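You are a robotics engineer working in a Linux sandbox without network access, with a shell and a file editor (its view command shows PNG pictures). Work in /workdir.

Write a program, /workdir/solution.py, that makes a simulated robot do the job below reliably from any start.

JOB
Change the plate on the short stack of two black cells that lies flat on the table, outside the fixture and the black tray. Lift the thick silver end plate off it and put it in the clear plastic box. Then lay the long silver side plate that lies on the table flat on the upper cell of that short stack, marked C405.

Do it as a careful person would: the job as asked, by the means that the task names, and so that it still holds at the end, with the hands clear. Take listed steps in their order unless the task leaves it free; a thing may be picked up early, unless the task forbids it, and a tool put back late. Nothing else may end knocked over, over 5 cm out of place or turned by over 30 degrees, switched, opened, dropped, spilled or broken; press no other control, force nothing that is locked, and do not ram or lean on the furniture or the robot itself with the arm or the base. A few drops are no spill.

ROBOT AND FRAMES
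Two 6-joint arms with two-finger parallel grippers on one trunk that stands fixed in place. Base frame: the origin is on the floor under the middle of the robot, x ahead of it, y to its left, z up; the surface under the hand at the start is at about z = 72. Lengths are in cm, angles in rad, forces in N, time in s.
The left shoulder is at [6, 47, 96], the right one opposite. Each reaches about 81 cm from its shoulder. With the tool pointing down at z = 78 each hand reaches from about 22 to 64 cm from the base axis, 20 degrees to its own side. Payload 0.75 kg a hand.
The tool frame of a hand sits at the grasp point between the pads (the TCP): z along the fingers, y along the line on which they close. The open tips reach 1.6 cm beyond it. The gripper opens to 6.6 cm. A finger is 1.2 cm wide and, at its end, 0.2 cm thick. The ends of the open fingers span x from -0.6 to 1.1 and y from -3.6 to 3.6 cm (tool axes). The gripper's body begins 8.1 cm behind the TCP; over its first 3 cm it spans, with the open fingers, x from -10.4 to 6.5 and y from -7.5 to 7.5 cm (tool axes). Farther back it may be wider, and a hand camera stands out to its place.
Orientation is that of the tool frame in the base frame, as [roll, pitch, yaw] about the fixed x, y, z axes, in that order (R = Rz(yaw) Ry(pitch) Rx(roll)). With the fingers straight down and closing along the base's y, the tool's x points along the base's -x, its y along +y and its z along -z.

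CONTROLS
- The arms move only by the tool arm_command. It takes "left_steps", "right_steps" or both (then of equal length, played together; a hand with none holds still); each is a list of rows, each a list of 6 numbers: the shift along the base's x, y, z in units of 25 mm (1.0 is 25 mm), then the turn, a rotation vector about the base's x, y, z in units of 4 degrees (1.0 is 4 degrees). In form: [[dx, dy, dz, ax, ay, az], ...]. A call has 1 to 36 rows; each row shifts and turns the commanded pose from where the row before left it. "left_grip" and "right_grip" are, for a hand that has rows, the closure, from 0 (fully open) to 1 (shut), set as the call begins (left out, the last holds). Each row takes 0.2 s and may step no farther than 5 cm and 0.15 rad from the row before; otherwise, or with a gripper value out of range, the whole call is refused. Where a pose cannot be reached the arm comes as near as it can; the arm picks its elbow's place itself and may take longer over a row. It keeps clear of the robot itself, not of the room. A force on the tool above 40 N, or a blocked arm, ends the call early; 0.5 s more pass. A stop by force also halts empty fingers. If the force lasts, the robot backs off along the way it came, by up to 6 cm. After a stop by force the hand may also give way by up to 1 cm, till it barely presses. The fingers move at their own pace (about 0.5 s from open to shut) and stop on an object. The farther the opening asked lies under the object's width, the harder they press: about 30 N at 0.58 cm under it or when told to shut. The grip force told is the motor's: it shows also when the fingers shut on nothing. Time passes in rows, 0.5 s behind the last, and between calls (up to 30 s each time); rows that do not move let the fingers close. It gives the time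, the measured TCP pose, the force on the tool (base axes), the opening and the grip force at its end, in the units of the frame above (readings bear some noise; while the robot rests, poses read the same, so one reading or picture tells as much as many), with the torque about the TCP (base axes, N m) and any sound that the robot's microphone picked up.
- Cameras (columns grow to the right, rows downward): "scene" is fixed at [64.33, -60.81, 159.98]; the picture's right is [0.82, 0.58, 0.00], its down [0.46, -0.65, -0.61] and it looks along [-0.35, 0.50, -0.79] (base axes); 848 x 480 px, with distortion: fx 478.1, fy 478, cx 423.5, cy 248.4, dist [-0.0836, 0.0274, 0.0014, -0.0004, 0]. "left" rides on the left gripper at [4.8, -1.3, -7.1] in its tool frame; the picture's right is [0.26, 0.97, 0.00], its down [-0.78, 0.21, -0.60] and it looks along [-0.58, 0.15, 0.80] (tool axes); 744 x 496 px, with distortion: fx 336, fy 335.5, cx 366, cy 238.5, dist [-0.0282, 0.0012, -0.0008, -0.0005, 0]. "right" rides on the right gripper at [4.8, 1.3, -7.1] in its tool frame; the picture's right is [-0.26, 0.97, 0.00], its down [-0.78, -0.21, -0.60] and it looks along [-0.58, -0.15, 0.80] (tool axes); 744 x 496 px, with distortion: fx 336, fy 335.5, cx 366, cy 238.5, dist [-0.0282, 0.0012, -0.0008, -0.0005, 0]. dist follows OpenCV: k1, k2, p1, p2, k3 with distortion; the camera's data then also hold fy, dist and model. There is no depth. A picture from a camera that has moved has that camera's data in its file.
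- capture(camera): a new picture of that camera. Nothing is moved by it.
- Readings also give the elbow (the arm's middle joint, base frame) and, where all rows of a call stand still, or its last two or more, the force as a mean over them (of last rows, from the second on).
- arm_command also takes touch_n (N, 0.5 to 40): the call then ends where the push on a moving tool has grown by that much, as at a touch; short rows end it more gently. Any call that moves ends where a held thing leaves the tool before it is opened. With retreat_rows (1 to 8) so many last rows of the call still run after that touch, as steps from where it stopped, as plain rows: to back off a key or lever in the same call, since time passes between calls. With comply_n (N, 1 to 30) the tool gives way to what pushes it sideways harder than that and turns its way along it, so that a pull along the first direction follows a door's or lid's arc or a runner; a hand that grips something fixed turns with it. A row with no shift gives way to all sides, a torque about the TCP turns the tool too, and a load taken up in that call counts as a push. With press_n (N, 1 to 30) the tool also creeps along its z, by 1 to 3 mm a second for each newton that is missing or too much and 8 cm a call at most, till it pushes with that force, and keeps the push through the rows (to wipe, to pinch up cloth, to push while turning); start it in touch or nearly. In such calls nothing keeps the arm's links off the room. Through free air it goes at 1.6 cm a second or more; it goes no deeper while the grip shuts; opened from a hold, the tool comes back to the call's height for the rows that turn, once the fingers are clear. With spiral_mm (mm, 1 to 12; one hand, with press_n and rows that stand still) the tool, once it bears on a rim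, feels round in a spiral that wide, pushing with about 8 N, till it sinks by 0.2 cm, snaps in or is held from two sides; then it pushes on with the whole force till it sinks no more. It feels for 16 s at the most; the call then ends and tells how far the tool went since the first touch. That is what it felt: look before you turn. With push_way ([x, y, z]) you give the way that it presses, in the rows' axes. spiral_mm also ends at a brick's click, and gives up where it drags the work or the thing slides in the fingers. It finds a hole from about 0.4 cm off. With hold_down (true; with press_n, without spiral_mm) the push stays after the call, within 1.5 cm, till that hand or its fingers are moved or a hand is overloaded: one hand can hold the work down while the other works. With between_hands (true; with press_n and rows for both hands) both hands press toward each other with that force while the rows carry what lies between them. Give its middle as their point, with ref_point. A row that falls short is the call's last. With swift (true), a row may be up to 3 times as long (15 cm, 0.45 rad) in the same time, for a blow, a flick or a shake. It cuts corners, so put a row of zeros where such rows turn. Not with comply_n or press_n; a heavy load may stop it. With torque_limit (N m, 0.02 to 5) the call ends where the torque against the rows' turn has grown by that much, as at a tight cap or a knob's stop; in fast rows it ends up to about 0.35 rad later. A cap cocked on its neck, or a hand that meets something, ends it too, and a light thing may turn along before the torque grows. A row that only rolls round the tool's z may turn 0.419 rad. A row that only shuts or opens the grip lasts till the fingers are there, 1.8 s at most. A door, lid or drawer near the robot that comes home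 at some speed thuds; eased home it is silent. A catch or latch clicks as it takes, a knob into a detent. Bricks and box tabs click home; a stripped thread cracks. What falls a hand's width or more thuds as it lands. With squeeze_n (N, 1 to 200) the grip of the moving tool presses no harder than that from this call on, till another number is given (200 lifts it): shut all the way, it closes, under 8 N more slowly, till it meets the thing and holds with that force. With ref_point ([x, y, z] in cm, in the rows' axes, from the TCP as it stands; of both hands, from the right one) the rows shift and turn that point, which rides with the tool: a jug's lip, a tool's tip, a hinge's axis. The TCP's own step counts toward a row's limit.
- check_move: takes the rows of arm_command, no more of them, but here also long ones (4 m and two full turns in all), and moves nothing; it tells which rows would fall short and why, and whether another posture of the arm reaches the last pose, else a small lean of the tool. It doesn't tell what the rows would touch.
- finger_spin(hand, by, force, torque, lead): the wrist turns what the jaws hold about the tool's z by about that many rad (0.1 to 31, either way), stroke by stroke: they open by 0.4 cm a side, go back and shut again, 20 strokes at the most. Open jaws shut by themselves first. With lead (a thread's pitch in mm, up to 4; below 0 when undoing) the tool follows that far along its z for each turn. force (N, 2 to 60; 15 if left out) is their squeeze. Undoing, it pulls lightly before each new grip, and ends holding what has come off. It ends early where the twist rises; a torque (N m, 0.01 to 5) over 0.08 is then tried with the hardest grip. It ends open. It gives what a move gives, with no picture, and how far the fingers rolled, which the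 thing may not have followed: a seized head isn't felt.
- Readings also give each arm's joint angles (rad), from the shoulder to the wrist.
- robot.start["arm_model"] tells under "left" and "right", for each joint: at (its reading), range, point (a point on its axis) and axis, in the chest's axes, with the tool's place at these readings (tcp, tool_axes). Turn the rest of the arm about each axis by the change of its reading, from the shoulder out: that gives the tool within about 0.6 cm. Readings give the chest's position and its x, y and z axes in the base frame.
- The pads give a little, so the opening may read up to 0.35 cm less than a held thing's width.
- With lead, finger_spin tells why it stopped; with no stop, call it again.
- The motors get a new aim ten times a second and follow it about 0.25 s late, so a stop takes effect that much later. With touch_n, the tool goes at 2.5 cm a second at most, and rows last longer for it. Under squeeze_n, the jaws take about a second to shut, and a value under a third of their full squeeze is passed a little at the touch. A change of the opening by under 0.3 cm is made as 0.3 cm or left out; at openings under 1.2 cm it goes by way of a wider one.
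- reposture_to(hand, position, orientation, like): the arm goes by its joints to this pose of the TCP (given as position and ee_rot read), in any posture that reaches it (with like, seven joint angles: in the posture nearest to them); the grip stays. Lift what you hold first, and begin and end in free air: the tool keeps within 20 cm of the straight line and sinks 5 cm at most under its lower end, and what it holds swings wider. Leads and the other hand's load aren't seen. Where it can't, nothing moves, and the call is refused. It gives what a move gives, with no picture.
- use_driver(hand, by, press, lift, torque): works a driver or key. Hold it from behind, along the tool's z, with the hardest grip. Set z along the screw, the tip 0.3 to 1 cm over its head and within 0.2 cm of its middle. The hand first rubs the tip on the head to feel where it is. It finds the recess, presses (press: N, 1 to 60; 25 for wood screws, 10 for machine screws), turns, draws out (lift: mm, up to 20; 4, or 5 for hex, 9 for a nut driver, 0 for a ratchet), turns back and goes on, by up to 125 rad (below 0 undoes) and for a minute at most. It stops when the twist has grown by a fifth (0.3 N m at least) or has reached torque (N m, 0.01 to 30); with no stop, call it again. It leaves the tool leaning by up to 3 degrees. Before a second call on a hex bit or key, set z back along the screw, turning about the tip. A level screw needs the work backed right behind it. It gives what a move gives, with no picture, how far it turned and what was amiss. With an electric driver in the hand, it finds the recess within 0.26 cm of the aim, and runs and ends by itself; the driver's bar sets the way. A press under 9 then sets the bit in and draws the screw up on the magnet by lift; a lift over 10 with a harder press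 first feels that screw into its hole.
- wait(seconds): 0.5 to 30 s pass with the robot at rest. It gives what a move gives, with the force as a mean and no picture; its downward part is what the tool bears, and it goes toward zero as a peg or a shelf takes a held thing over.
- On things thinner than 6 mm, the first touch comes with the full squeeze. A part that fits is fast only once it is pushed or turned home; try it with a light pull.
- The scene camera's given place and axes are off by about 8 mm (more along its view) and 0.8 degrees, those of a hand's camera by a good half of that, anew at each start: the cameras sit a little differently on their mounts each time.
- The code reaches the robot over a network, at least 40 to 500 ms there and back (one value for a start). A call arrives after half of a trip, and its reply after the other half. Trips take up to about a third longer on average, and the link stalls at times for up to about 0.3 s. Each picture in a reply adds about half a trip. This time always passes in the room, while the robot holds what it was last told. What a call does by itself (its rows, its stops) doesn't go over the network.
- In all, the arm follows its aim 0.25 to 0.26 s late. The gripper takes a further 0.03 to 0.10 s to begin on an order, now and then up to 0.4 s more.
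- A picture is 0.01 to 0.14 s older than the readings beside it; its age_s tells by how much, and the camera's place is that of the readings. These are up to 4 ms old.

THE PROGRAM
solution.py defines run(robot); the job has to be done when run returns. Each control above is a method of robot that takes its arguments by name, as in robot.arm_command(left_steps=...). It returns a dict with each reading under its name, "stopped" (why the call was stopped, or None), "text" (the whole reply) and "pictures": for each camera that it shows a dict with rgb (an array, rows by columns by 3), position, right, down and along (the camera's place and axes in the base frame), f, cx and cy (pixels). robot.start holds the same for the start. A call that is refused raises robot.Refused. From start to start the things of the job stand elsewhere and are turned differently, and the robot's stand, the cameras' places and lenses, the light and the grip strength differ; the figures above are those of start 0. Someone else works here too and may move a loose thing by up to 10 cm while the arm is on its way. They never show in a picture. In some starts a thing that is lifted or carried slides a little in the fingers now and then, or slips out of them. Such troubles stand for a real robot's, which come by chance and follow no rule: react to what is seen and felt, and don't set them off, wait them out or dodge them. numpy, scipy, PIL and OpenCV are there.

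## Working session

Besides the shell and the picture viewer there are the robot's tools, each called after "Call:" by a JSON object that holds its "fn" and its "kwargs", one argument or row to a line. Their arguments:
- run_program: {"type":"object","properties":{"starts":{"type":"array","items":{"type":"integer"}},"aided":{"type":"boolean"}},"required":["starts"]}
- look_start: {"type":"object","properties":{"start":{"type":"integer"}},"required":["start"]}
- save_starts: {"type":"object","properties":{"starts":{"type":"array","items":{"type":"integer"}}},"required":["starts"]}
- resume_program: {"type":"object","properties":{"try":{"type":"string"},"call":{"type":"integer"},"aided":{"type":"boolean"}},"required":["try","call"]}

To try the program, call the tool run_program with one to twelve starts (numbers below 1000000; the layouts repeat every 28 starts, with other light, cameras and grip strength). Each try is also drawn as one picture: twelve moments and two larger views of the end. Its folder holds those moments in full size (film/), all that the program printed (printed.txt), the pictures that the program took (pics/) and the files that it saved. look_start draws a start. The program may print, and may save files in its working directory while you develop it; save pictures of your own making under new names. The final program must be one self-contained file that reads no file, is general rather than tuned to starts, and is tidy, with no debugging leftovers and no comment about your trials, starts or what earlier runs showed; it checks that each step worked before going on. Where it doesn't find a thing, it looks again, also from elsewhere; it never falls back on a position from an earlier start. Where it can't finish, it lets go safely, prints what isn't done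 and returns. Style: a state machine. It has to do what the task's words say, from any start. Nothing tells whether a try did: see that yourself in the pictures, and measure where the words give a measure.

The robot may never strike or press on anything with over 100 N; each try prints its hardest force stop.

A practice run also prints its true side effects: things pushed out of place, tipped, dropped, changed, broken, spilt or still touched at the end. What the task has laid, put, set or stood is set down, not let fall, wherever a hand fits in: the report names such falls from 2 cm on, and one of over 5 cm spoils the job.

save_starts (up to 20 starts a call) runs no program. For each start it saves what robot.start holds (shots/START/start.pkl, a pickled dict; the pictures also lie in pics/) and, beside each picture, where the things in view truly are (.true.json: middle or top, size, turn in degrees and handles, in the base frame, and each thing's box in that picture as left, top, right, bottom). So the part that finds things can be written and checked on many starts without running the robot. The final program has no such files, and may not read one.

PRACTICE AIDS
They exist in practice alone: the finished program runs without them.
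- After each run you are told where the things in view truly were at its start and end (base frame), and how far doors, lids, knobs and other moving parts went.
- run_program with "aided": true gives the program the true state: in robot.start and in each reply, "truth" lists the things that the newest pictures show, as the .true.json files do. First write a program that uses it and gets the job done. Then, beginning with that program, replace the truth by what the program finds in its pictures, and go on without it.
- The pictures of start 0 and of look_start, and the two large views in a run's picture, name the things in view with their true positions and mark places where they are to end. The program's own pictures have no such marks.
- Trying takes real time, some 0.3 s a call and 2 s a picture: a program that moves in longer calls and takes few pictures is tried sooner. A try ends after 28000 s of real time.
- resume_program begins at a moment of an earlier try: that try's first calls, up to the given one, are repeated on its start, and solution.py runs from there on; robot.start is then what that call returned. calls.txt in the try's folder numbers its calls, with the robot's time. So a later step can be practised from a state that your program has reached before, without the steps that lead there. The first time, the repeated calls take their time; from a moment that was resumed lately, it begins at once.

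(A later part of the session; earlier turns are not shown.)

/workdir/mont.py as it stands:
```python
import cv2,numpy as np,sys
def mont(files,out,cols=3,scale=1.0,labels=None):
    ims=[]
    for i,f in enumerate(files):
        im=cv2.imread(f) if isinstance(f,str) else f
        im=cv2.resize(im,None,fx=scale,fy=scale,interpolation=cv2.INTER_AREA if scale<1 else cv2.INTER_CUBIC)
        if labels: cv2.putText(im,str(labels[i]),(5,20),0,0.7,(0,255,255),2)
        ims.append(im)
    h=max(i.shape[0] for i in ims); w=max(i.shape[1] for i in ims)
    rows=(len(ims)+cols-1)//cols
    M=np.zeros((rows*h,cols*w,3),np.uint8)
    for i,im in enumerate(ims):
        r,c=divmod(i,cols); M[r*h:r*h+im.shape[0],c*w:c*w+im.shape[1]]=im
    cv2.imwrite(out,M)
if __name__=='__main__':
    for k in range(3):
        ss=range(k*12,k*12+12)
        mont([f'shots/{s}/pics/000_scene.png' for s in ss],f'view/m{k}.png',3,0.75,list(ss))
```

View /workdir/view/m0.png

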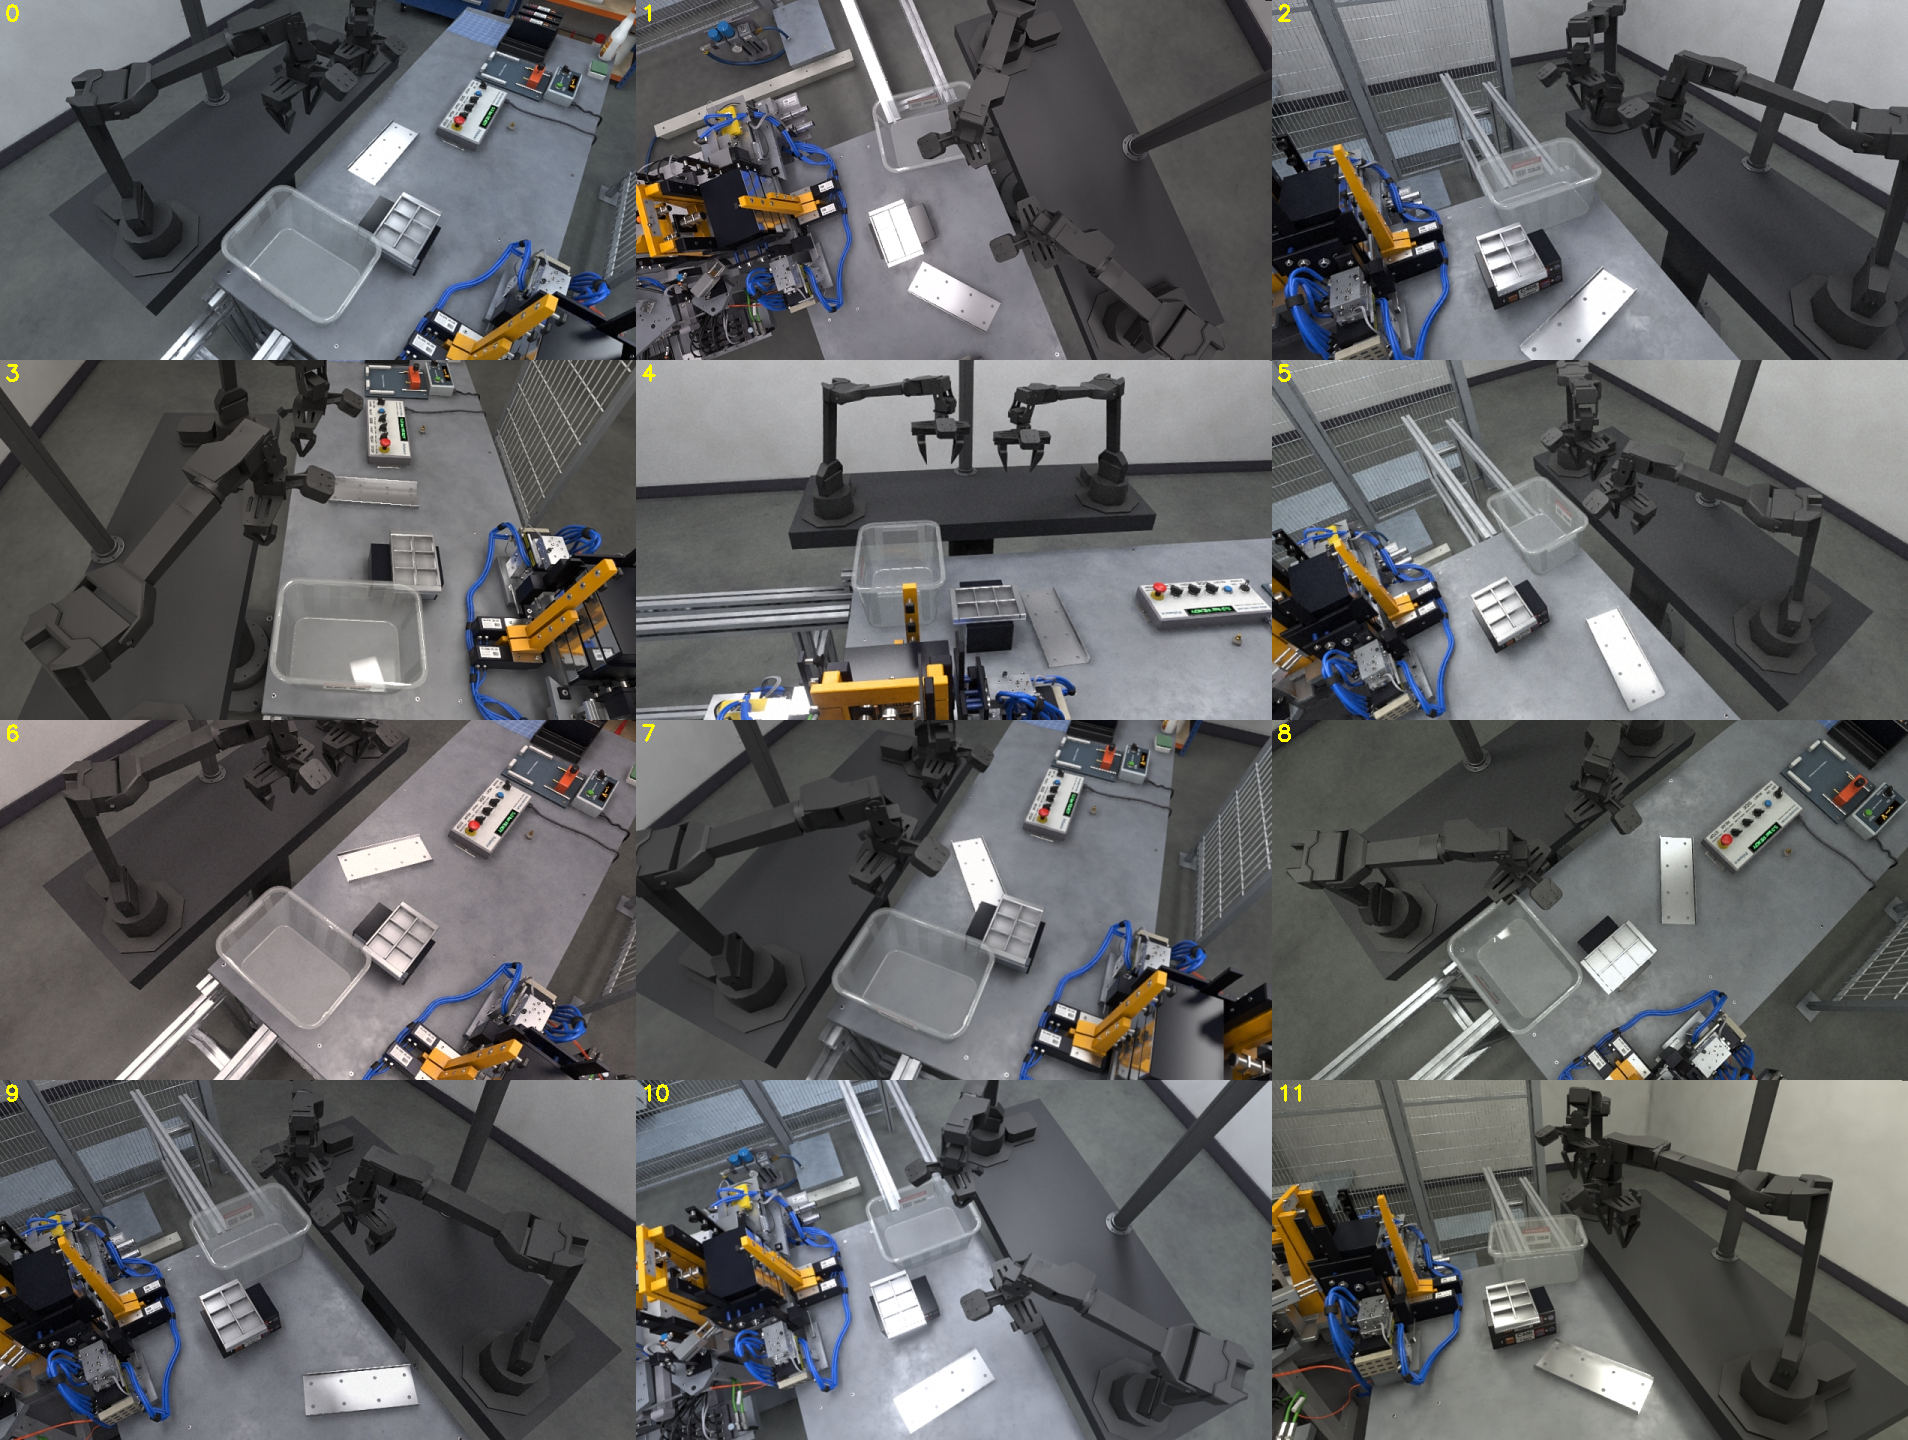

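View /workdir/view/m1.png

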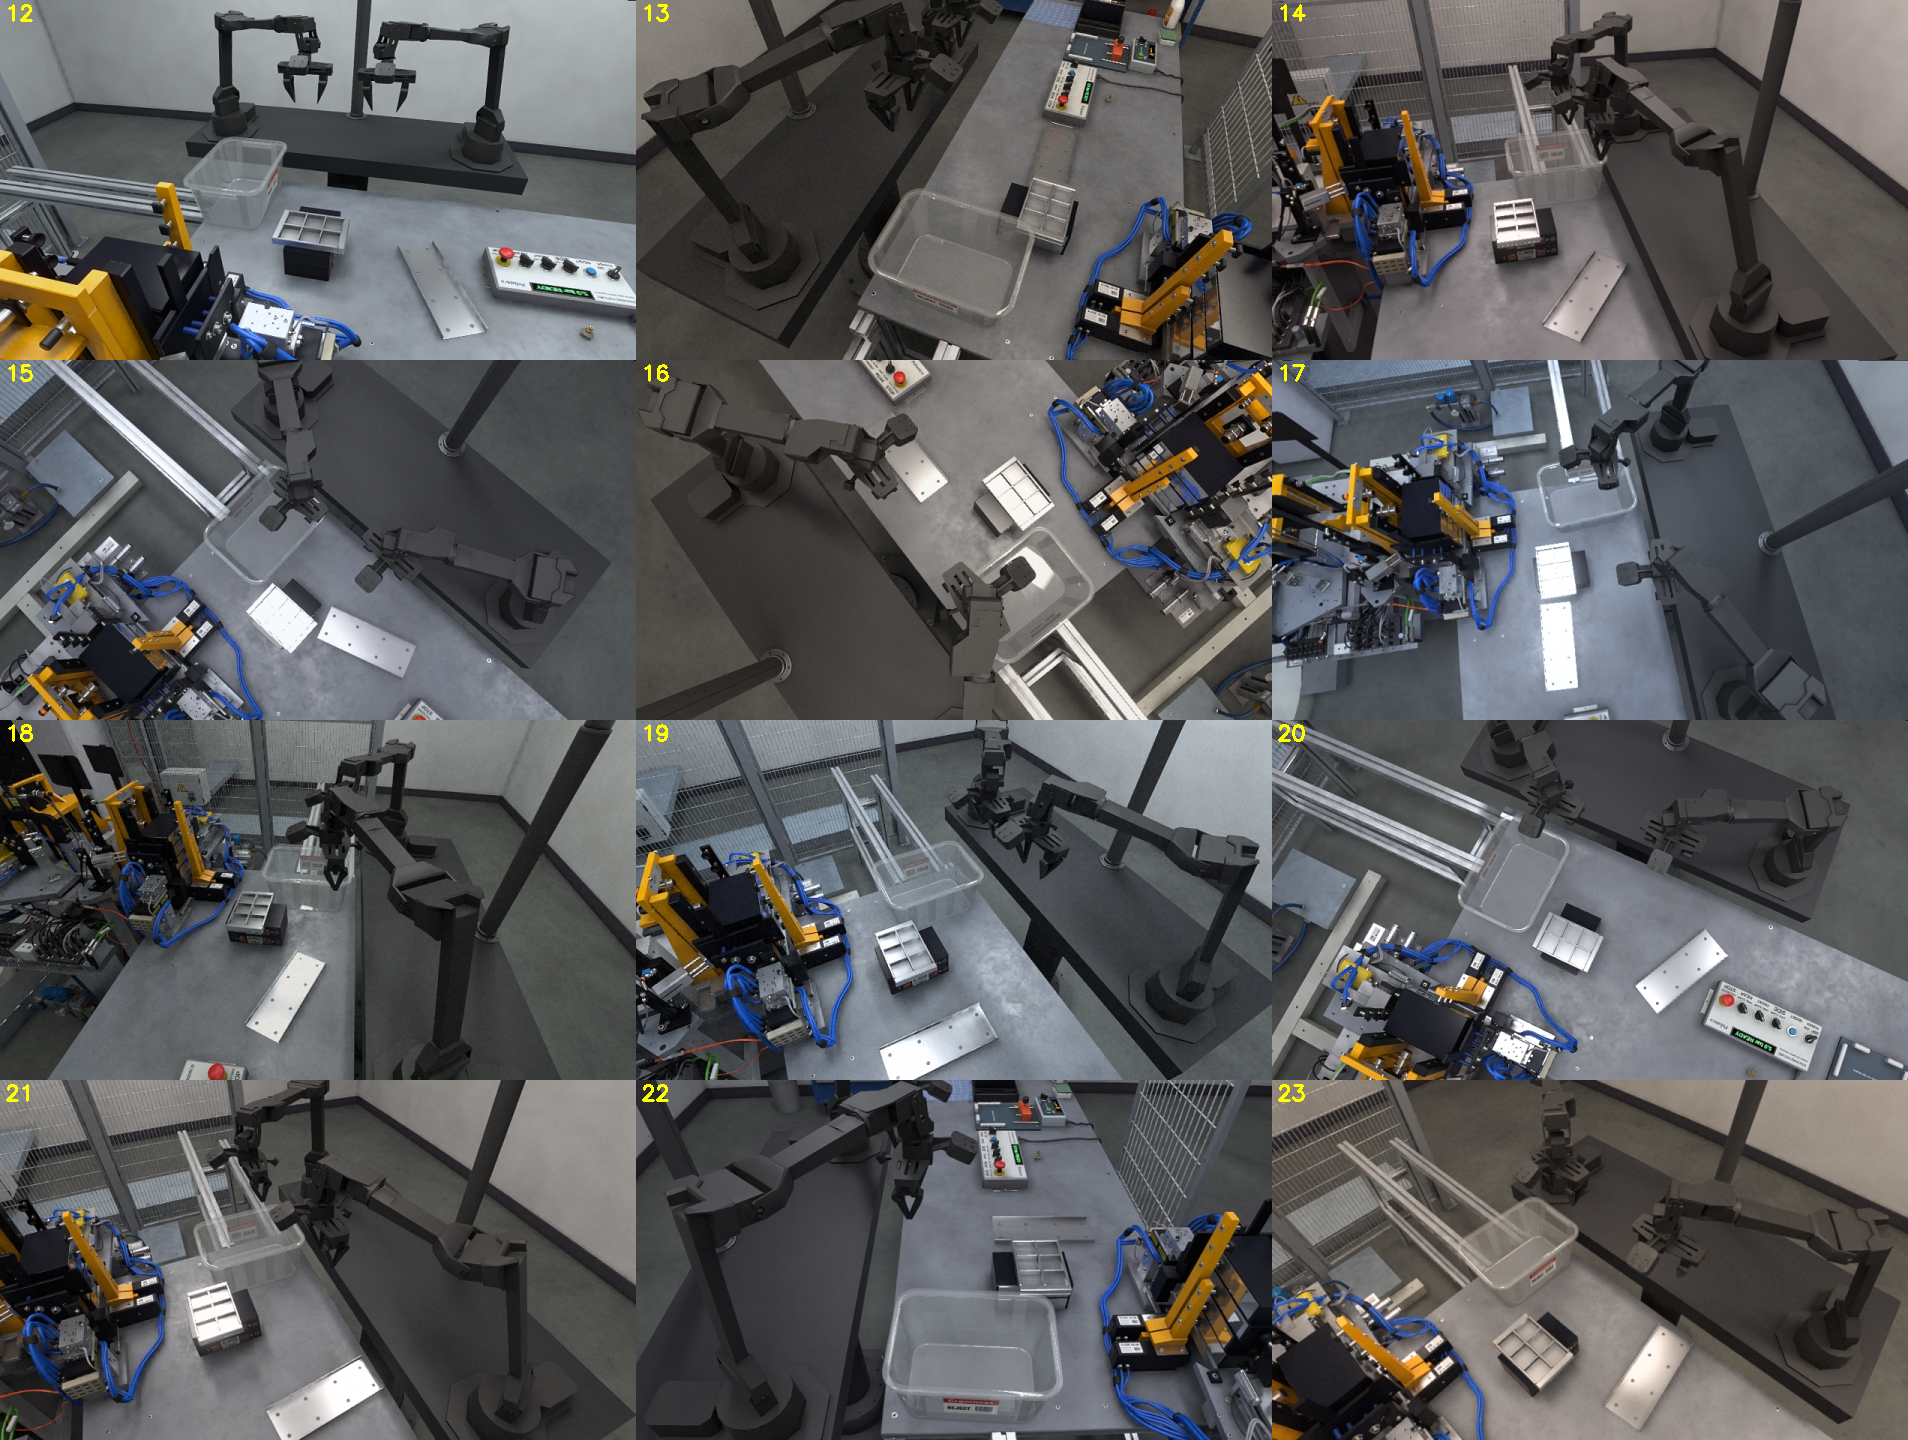

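```bash
cd /workdir; cat > crop.py <<'E'
import cv2,json,numpy as np,sys
from mont import mont
def crops(name,cam,ss,out,size=480,cols=4):
    ims=[];lab=[]
    for s in ss:
        t=json.load(open(f'shots/{s}/pics/000_{cam}.true.json'))['things']
        im=cv2.imread(f'shots/{s}/pics/000_{cam}.png')
        for x in t:
            if x['name']==name:
                l,tp,r,b=x['box']; cx,cy=(l+r)/2,(tp+b)/2; h=max(r-l,b-tp)/2*1.3
                M=np.array([[size/2/h,0,size/2-cx*size/2/h],[0,size/2/h,size/2-cy*size/2/h]])
                ims.append(cv2.warpAffine(im,M,(size,size),flags=cv2.INTER_CUBIC)); lab.append(s); break
    mont(ims,out,cols,1.0,lab)
crops('end plate','scene',[0,2,3,4,5,11,12,13,21,22,23,19],'view/c0.png')
crops('side plate','left',[0,5,6,7,9,11,14,15,18,21,23,25],'view/c1.png')
E
python3 crop.py
```

```text
(no output)
```

View /workdir/view/c0.png

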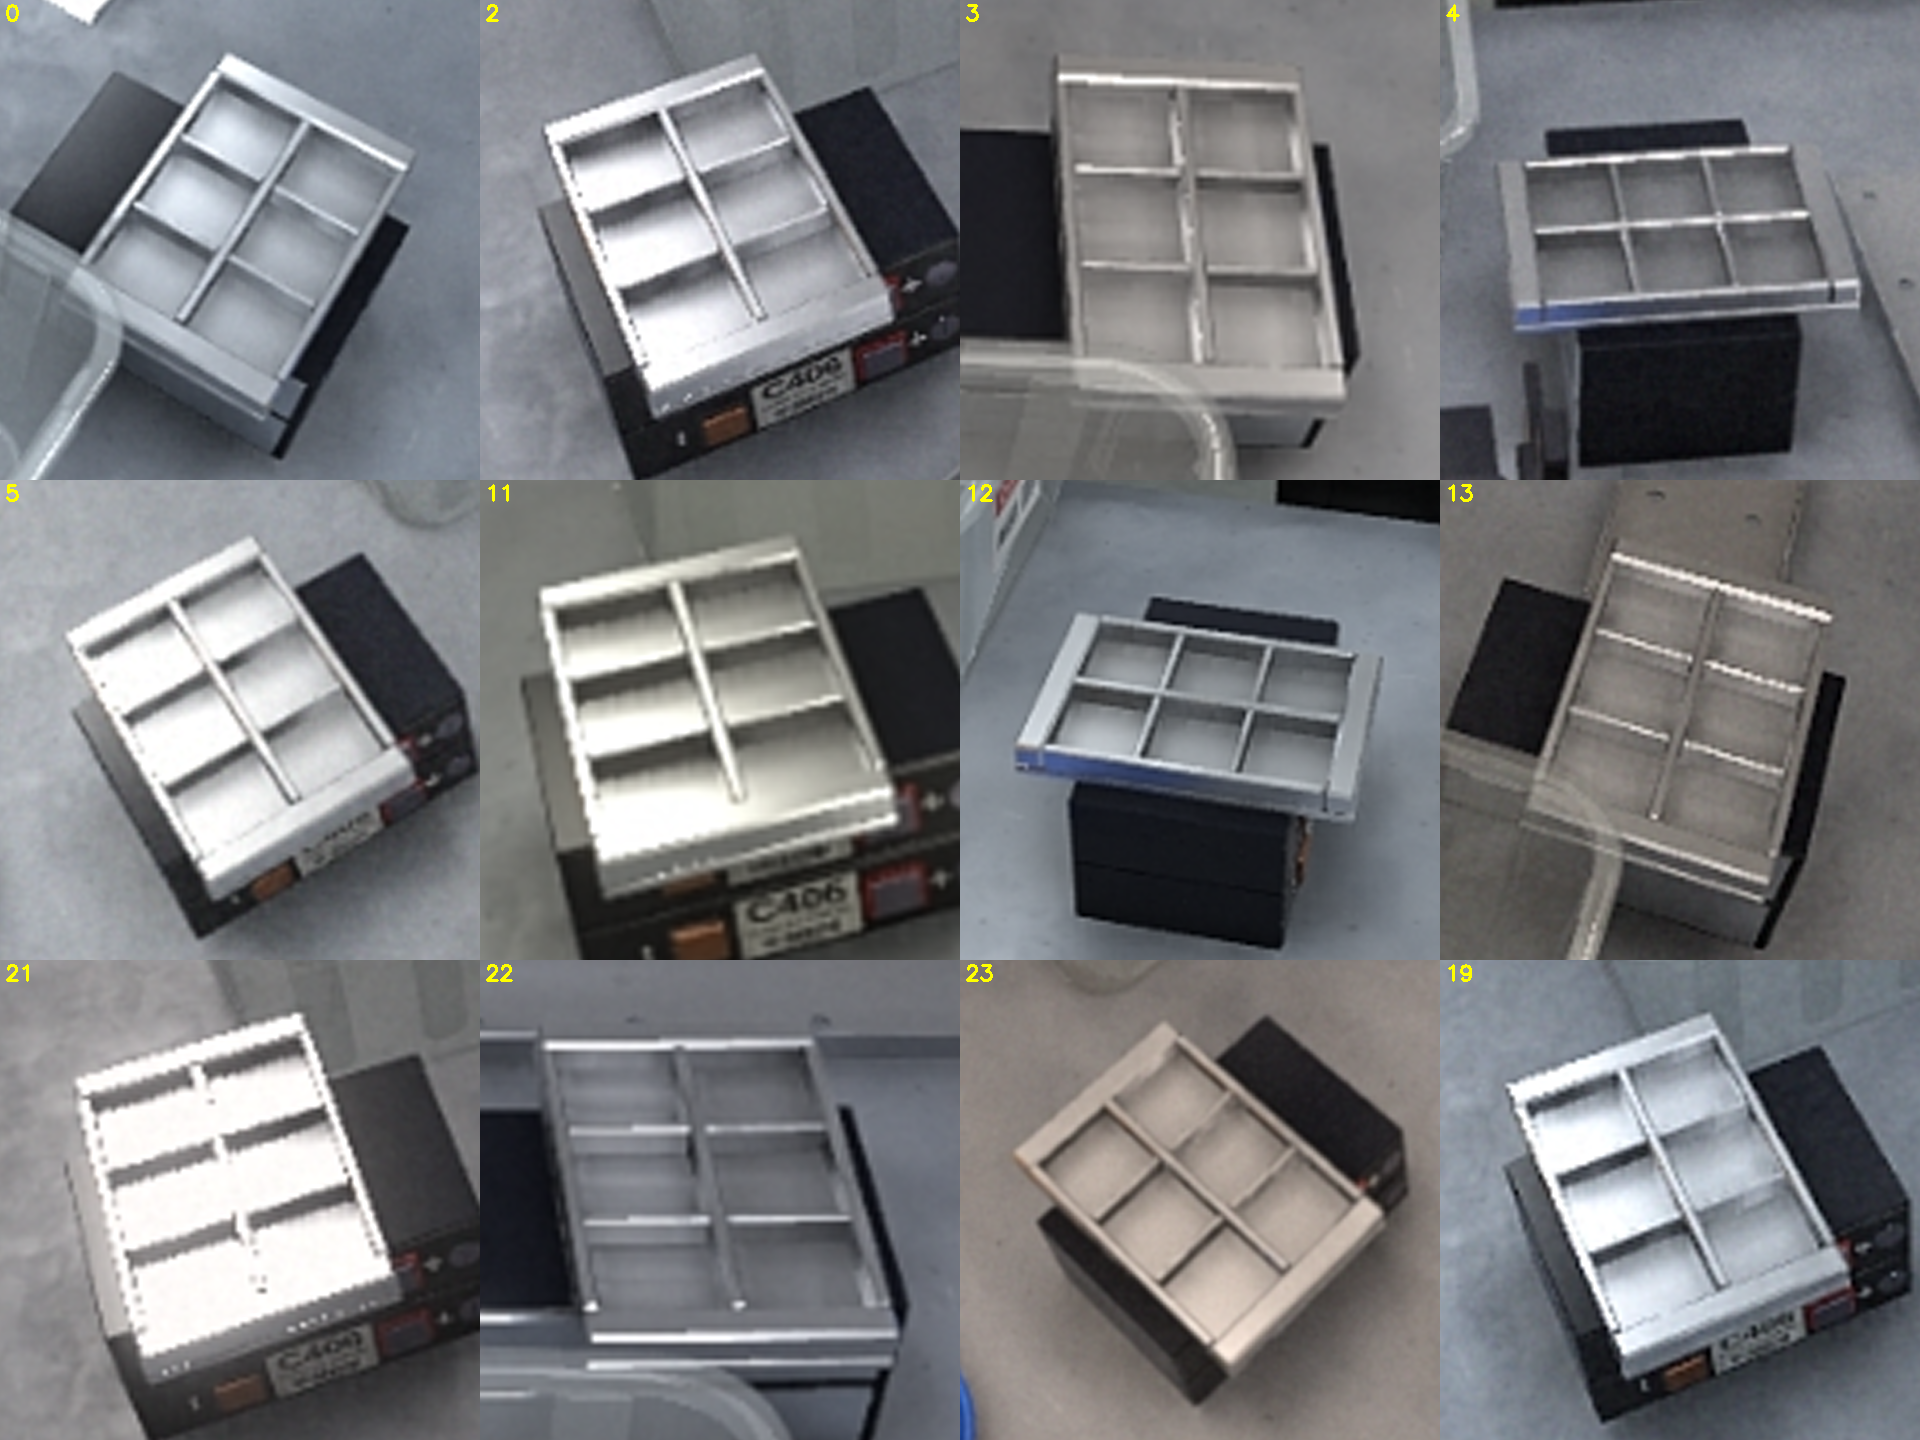

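View /workdir/view/c1.png

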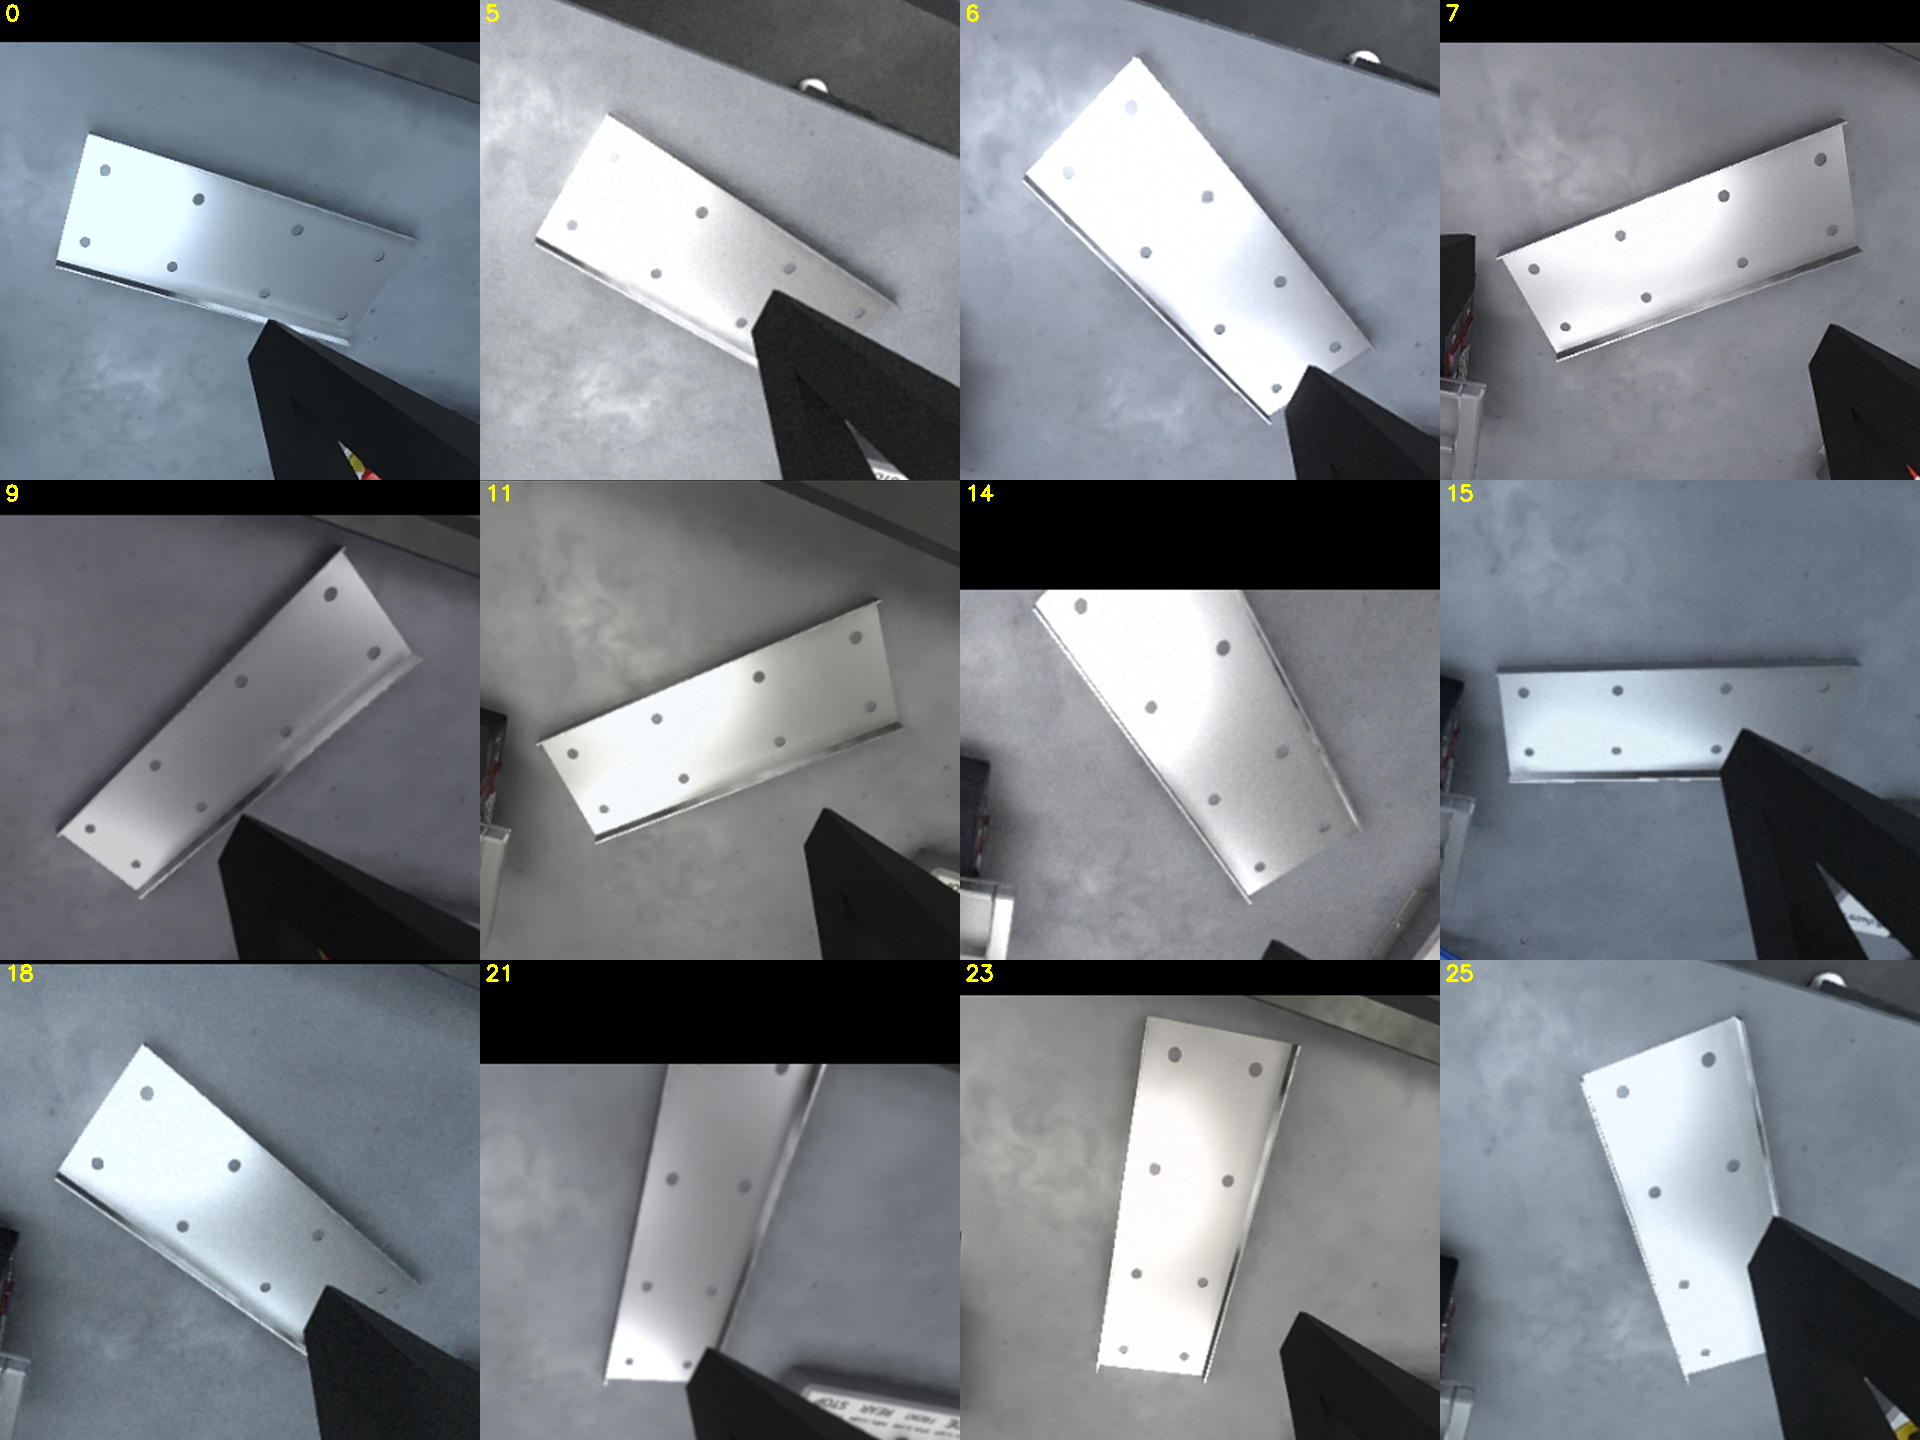

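```bash
cd /workdir; mkdir -p dev; cat > dev/kin.py <<'E'
import math
import numpy as np
import cv2
from scipy.spatial.transform import Rotation


def rot(v):
    return Rotation.from_rotvec(v).as_matrix()


def rotvec(R):
    return Rotation.from_matrix(R).as_rotvec()


def rpy(a):
    return Rotation.from_euler("xyz", a).as_matrix()


def rz(a):
    return rot([0, 0, a])


def tool(azimuth, lean, flip=False):
    """fingers lean by `lean` toward `azimuth`; camera on the low side unless flip"""
    R = rz(azimuth) @ rot([0, -lean, 0]) @ np.diag([-1.0, 1.0, -1.0])
    return R @ np.diag([-1.0, -1.0, 1.0]) if flip else R
E
cat > dev/ex1.py <<'E'
import pickle
LOG=[]
class H:
    def __init__(s,robot):
        s.r=robot; s.last=robot.start
        s.cmd={h:[np.array(robot.start[h+'_position']),rpy(robot.start[h+'_ee_rot'])] for h in('left','right')}
    def pose(s,h): return np.array(s.last[h+'_position']),rpy(s.last[h+'_ee_rot'])
    def go(s,h,p,R,grip=None,step=3.0,**kw):
        p0,R0=s.cmd[h]; p=np.array(p,float)
        d=p-p0; w=rotvec(R@R0.T)
        n=max(1,int(math.ceil(max(np.linalg.norm(d)/step,np.linalg.norm(w)/0.12))))
        rows=[list(d/n/2.5)+list(np.degrees(w)/n/4)]*n+[[0]*6]*2
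        a={h+'_steps':rows}
        if grip is not None: a[h+'_grip']=grip
        s.last=s.r.arm_command(**a,**kw)
        s.cmd[h]=[p,R]
        pp,RR=s.pose(h)
        print(h,'t',s.last['t'],'err',(pp-p).round(2),np.degrees(rotvec(RR@R.T)).round(2),'F',s.last[h+'_ft_force'],'T',s.last[h+'_ft_torque'],'w',s.last[h+'_grip_width'],s.last[h+'_grip_force'],s.last['stopped'],list(s.last['pictures']))
        return s.last
def run(robot):
    h=H(robot)
    print(robot.start.keys()); print(robot.start.get('truth'))
    r=h.go('right',[36,-14,106],tool(0,0))
    print(r['text']); print(r.keys())
    h.go('left',[36,14,112],tool(-math.pi/2,math.radians(52)))
    for k,a in enumerate([0,45,90,135,-45,-90]):
        h.go('right',[36,-14,106],tool(math.radians(a),0))
        c=robot.capture(camera='left')
        if k==0: print(c['text']); print(c.keys())
        LOG.append((h.last,c))
    h.go('right',[36,-14,106],tool(math.radians(0),0),grip=1.0)
    LOG.append((h.last,robot.capture(camera='left')))
    LOG.append((h.last,robot.capture(camera='right')))
    h.go('right',[36,-14,106],tool(math.radians(90),0))
    LOG.append((h.last,robot.capture(camera='left')))
    h.go('right',[36,-14,106],tool(math.radians(90),0),grip=0.5)
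    LOG.append((h.last,robot.capture(camera='left')))
    LOG.append((h.last,robot.capture(camera='right')))
    print(robot.check_move(right_steps=[[10,5,-8,0,0,0]])['text'])
    pickle.dump(LOG,open('log.pkl','wb'))
E
cat dev/kin.py dev/ex1.py > solution.py
```

```text
(no output)
```

Call:
{"fn": "run_program", "kwargs": {
  "starts": [4],
  "aided": true
}}

```text
start 4: the program ran to its end; ended at 38 s after 23 calls; force stops 0; side effects: none; picture: runs/003_start4/film.png
truly, at the start (base frame, cm): end plate middle [54.8, -3.0, 82.0], turned -90.0 degrees; reject box middle [38.0, -25.0, 80.1], turned 0.0 degrees; side plate middle [54.1, 15.3, 72.8], turned 3.0 degrees; battery cell middle [53.0, -2.8, 78.7], turned 0.0 degrees; battery cell middle [53.0, -2.8, 74.2], turned 0.0 degrees
truly, at the end (base frame, cm): end plate middle [54.8, -3.0, 82.0], turned -90.0 degrees; reject box middle [38.0, -25.0, 80.1], turned 0.0 degrees; side plate middle [54.1, 15.3, 72.8], turned 3.0 degrees; battery cell middle [53.0, -2.8, 78.7], turned 0.0 degrees; battery cell middle [53.0, -2.8, 74.2], turned 0.0 degrees
ft_grip_width: 6.6
left_grip_force: 0.1
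left_joint angles: [1.051, 0.264, 0.0, 1.197, 0.0, 1.695, 1.049]
left_elbow: [12.71, 35.19, 123.4]
right_position: [35.6, -14.32, 106.21]
right_ee_rot: [3.138, -0.003, -3.138]
right_ft_force: [-13.5, -15.1, -7.8]
right_mean force: [-14.11, -14.49, -8.52]
right_ft_torque: [-0.35, 0.2, -0.04]
right_grip_width: 6.6
right_grip_force: 0.0
right_joint angles: [0.833, 0.29, 0.0, 1.178, 0.005, 1.676, 0.827]
right_elbow: [15.6, -36.49, 123.11]
right joints allow a turn about the tool's z of: [2.094, -3.84]
chest position: [-0.03, 0.02, 96.0]
chest axes: [[1.0, 0.0, 0.0], [0.0, 1.0, 0.0], [0.0, 0.0, 1.0]]
dict_keys(['stopped', 'text', 't', 'left_position', 'left_ee_rot', 'left_ft_force', 'left_mean force', 'left_ft_torque', 'left_grip_width', 'left_grip_force', 'left_joint angles', 'left_elbow', 'right_position', 'right_ee_rot', 'right_ft_force', 'right_mean force', 'right_ft_torque', 'right_grip_width', 'right_grip_force', 'right_joint angles', 'right_elbow', "right joints allow a turn about the tool's z of", 'chest position', 'chest axes', 'truth', 'pictures'])
left t 6.0 err [-0.26  0.24  0.05] [ 0.31  1.23 -0.57] F [-14.1, 5.6, -7.2] T [0.01, -0.28, 0.33] w 6.6 0.1 None []
right t 7.4 err [-0.29 -0.24  0.27] [0.43 0.12 0.21] F [-9.8, -8.9, -4.8] T [-0.22, 0.14, -0.01] w 6.6 0.0 None []
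taken
dict_keys(['stopped', 'text', 'taken', 'truth', 'pictures'])
right t 10.4 err [-0.23 -0.13  0.22] [0.67 1.   0.07] F [-12.0, -13.2, -7.2] T [0.21, -0.14, -0.03] w 6.6 0.1 None []
right t 13.3 err [-0.18 -0.15  0.22] [-0.11  1.7  -0.3 ] F [-13.7, -16.7, -10.0] T [0.35, -0.2, 0.0] w 6.6 0.2 None []
right t 16.3 err [-0.07 -0.24  0.22] [-1.03  1.69 -0.31] F [-10.2, -12.4, -5.8] T [0.12, 0.0, -0.05] w 6.6 0.0 None []
right t 23.2 err [ 0.22 -0.01 -0.86] [-1.2   0.47 -0.13] F [2.2, 0.8, -4.2] T [0.32, -0.19, 0.01] w 6.6 0.1 None []
right t 26.2 err [ 0.03 -0.1  -0.74] [-2.12  0.2   0.12] F [1.7, 1.9, -2.0] T [-0.04, 0.17, 0.05] w 6.6 0.1 None []
right t 30.6 err [ 0.15  0.07 -0.92] [-0.6   0.69 -0.32] F [8.9, 9.4, 2.1] T [0.24, -0.07, 0.03] w 0.0 24.0 None []
right t 35.3 err [-0.09 -0.17 -0.34] [-0.57  1.93 -0.19] F [-8.5, -10.7, -10.3] T [0.33, -0.19, -0.03] w 0.0 23.7 None []
right t 37.2 err [-0.16 -0.2  -0.14] [-0.63  1.98 -0.14] F [-11.7, -12.7, -10.0] T [0.2, -0.29, -0.04] w 3.3 0.0 None []
right hand would fall short: row 1 (row 1: the arm is stretched; short by 18.5 cm and 0.0 rad; no clear posture reaches the last pose from here)
```

```bash
cd /workdir; ls runs/003_start4 runs/003_start4/pics; cat runs/003_start4/calls.txt | cut -c1-200 | head -30; head -c 1500 runs/003_start4/printed.txt; python3 -c "
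from mont import mont
import glob
f=sorted(glob.glob('runs/003_start4/pics/*.png')); f=[x for x in f if '000_' not in x]
print(f)
mont(f[:9],'view/a.png',3,0.85,list(range(9)))"
```

```text
runs/003_start4:
calls.txt
film
film.png
log.pkl
pics
printed.txt
solution.py

runs/003_start4/pics:
000_left.json
000_left.png
000_right.json
000_right.png
000_scene.json
000_scene.png
005_left.json
005_left.png
007_left.json
007_left.png
010_left.json
010_left.png
012_left.json
012_left.png
015_left.json
015_left.png
017_left.json
017_left.png
020_left.json
020_left.png
021_right.json
021_right.png
023_left.json
023_left.png
026_left.json
026_left.png
027_right.json
027_right.png
1 1.9 s arm_command
2 6.0 s arm_command
3 7.4 s arm_command
4 7.7 s capture
5 10.4 s arm_command
6 10.6 s capture
7 13.3 s arm_command
8 13.6 s capture
9 16.3 s arm_command
10 16.5 s capture
11 23.2 s arm_command
12 23.5 s capture
13 26.2 s arm_command
14 26.4 s capture
15 30.6 s arm_command
16 30.8 s capture
17 31.2 s capture
18 35.3 s arm_command
19 35.5 s capture
20 37.2 s arm_command
21 37.5 s capture
22 37.9 s capture
23 38.3 s check_move
dict_keys(['stopped', 'text', 't', 'left_position', 'left_ee_rot', 'left_ft_force', 'left_ft_torque', 'left_grip_width', 'left_grip_force', 'left_joint angles', 'left_elbow', 'right_position', 'right_ee_rot', 'right_ft_force', 'right_ft_torque', 'right_grip_width', 'right_grip_force', 'right_joint angles', 'right_elbow', 'chest position', 'chest axes', 'truth', 'pictures', 'arm_model'])
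[{'name': 'end plate', 'centre': [54.8, -3.0, 82.0], 'size': [18.2, 11.8, 2.0], 'yaw': -90.0, 'tilt': 0, 'foot_top_z': [81.0, 83.0]}, {'name': 'reject box', 'centre': [38.0, -25.0, 80.1], 'size': [32.1, 24.1, 16.2], 'yaw': 0.0, 'tilt': 0, 'foot_top_z': [72.0, 88.2]}, {'name': 'side plate', 'centre': [54.1, 15.3, 72.8], 'size': [29.0, 10.8, 1.6], 'yaw': 3.0, 'tilt': 0, 'foot_top_z': [72.0, 73.6]}, {'name': 'battery cell', 'centre': [53.0, -2.8, 78.7], 'size': [18.2, 12.2, 4.5], 'yaw': 0.0, 'tilt': 0, 'foot_top_z': [76.5, 81.0]}, {'name': 'battery cell', 'centre': [53.0, -2.8, 74.2], 'size': [18.2, 12.2, 4.5], 'yaw': 0.0, 'tilt': 0, 'foot_top_z': [72.0, 76.5]}]
right t 1.9 err [-0.4  -0.32  0.21] [0.21 0.17 0.21] F [-13.5, -15.1, -7.8] T [-0.35, 0.2, -0.04] w 6.6 0.0 None []
t: 1.9
left_position: [27.41, 9.56, 106.72]
left_ee_rot: [3.129, -0.007, 3.141]
left_ft_force: [-3.9, 4.8, -2.7]
left_mean force: [-3.53, 5.15, -3.48]
left_ft_torque: [-0.16, -0.21, 0.04]
left_grip_width: 6.6
left_grip_force: 0.1
left_joint angles: [1.051, 0.264, 0.0, 1.197, 0.0, 1.695, 1.049]
left_elbow: [12.71, 35.19, 123.['runs/003_start4/pics/005_left.png', 'runs/003_start4/pics/007_left.png', 'runs/003_start4/pics/010_left.png', 'runs/003_start4/pics/012_left.png', 'runs/003_start4/pics/015_left.png', 'runs/003_start4/pics/017_left.png', 'runs/003_start4/pics/020_left.png', 'runs/003_start4/pics/021_right.png', 'runs/003_start4/pics/023_left.png', 'runs/003_start4/pics/026_left.png', 'runs/003_start4/pics/027_right.png']
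```

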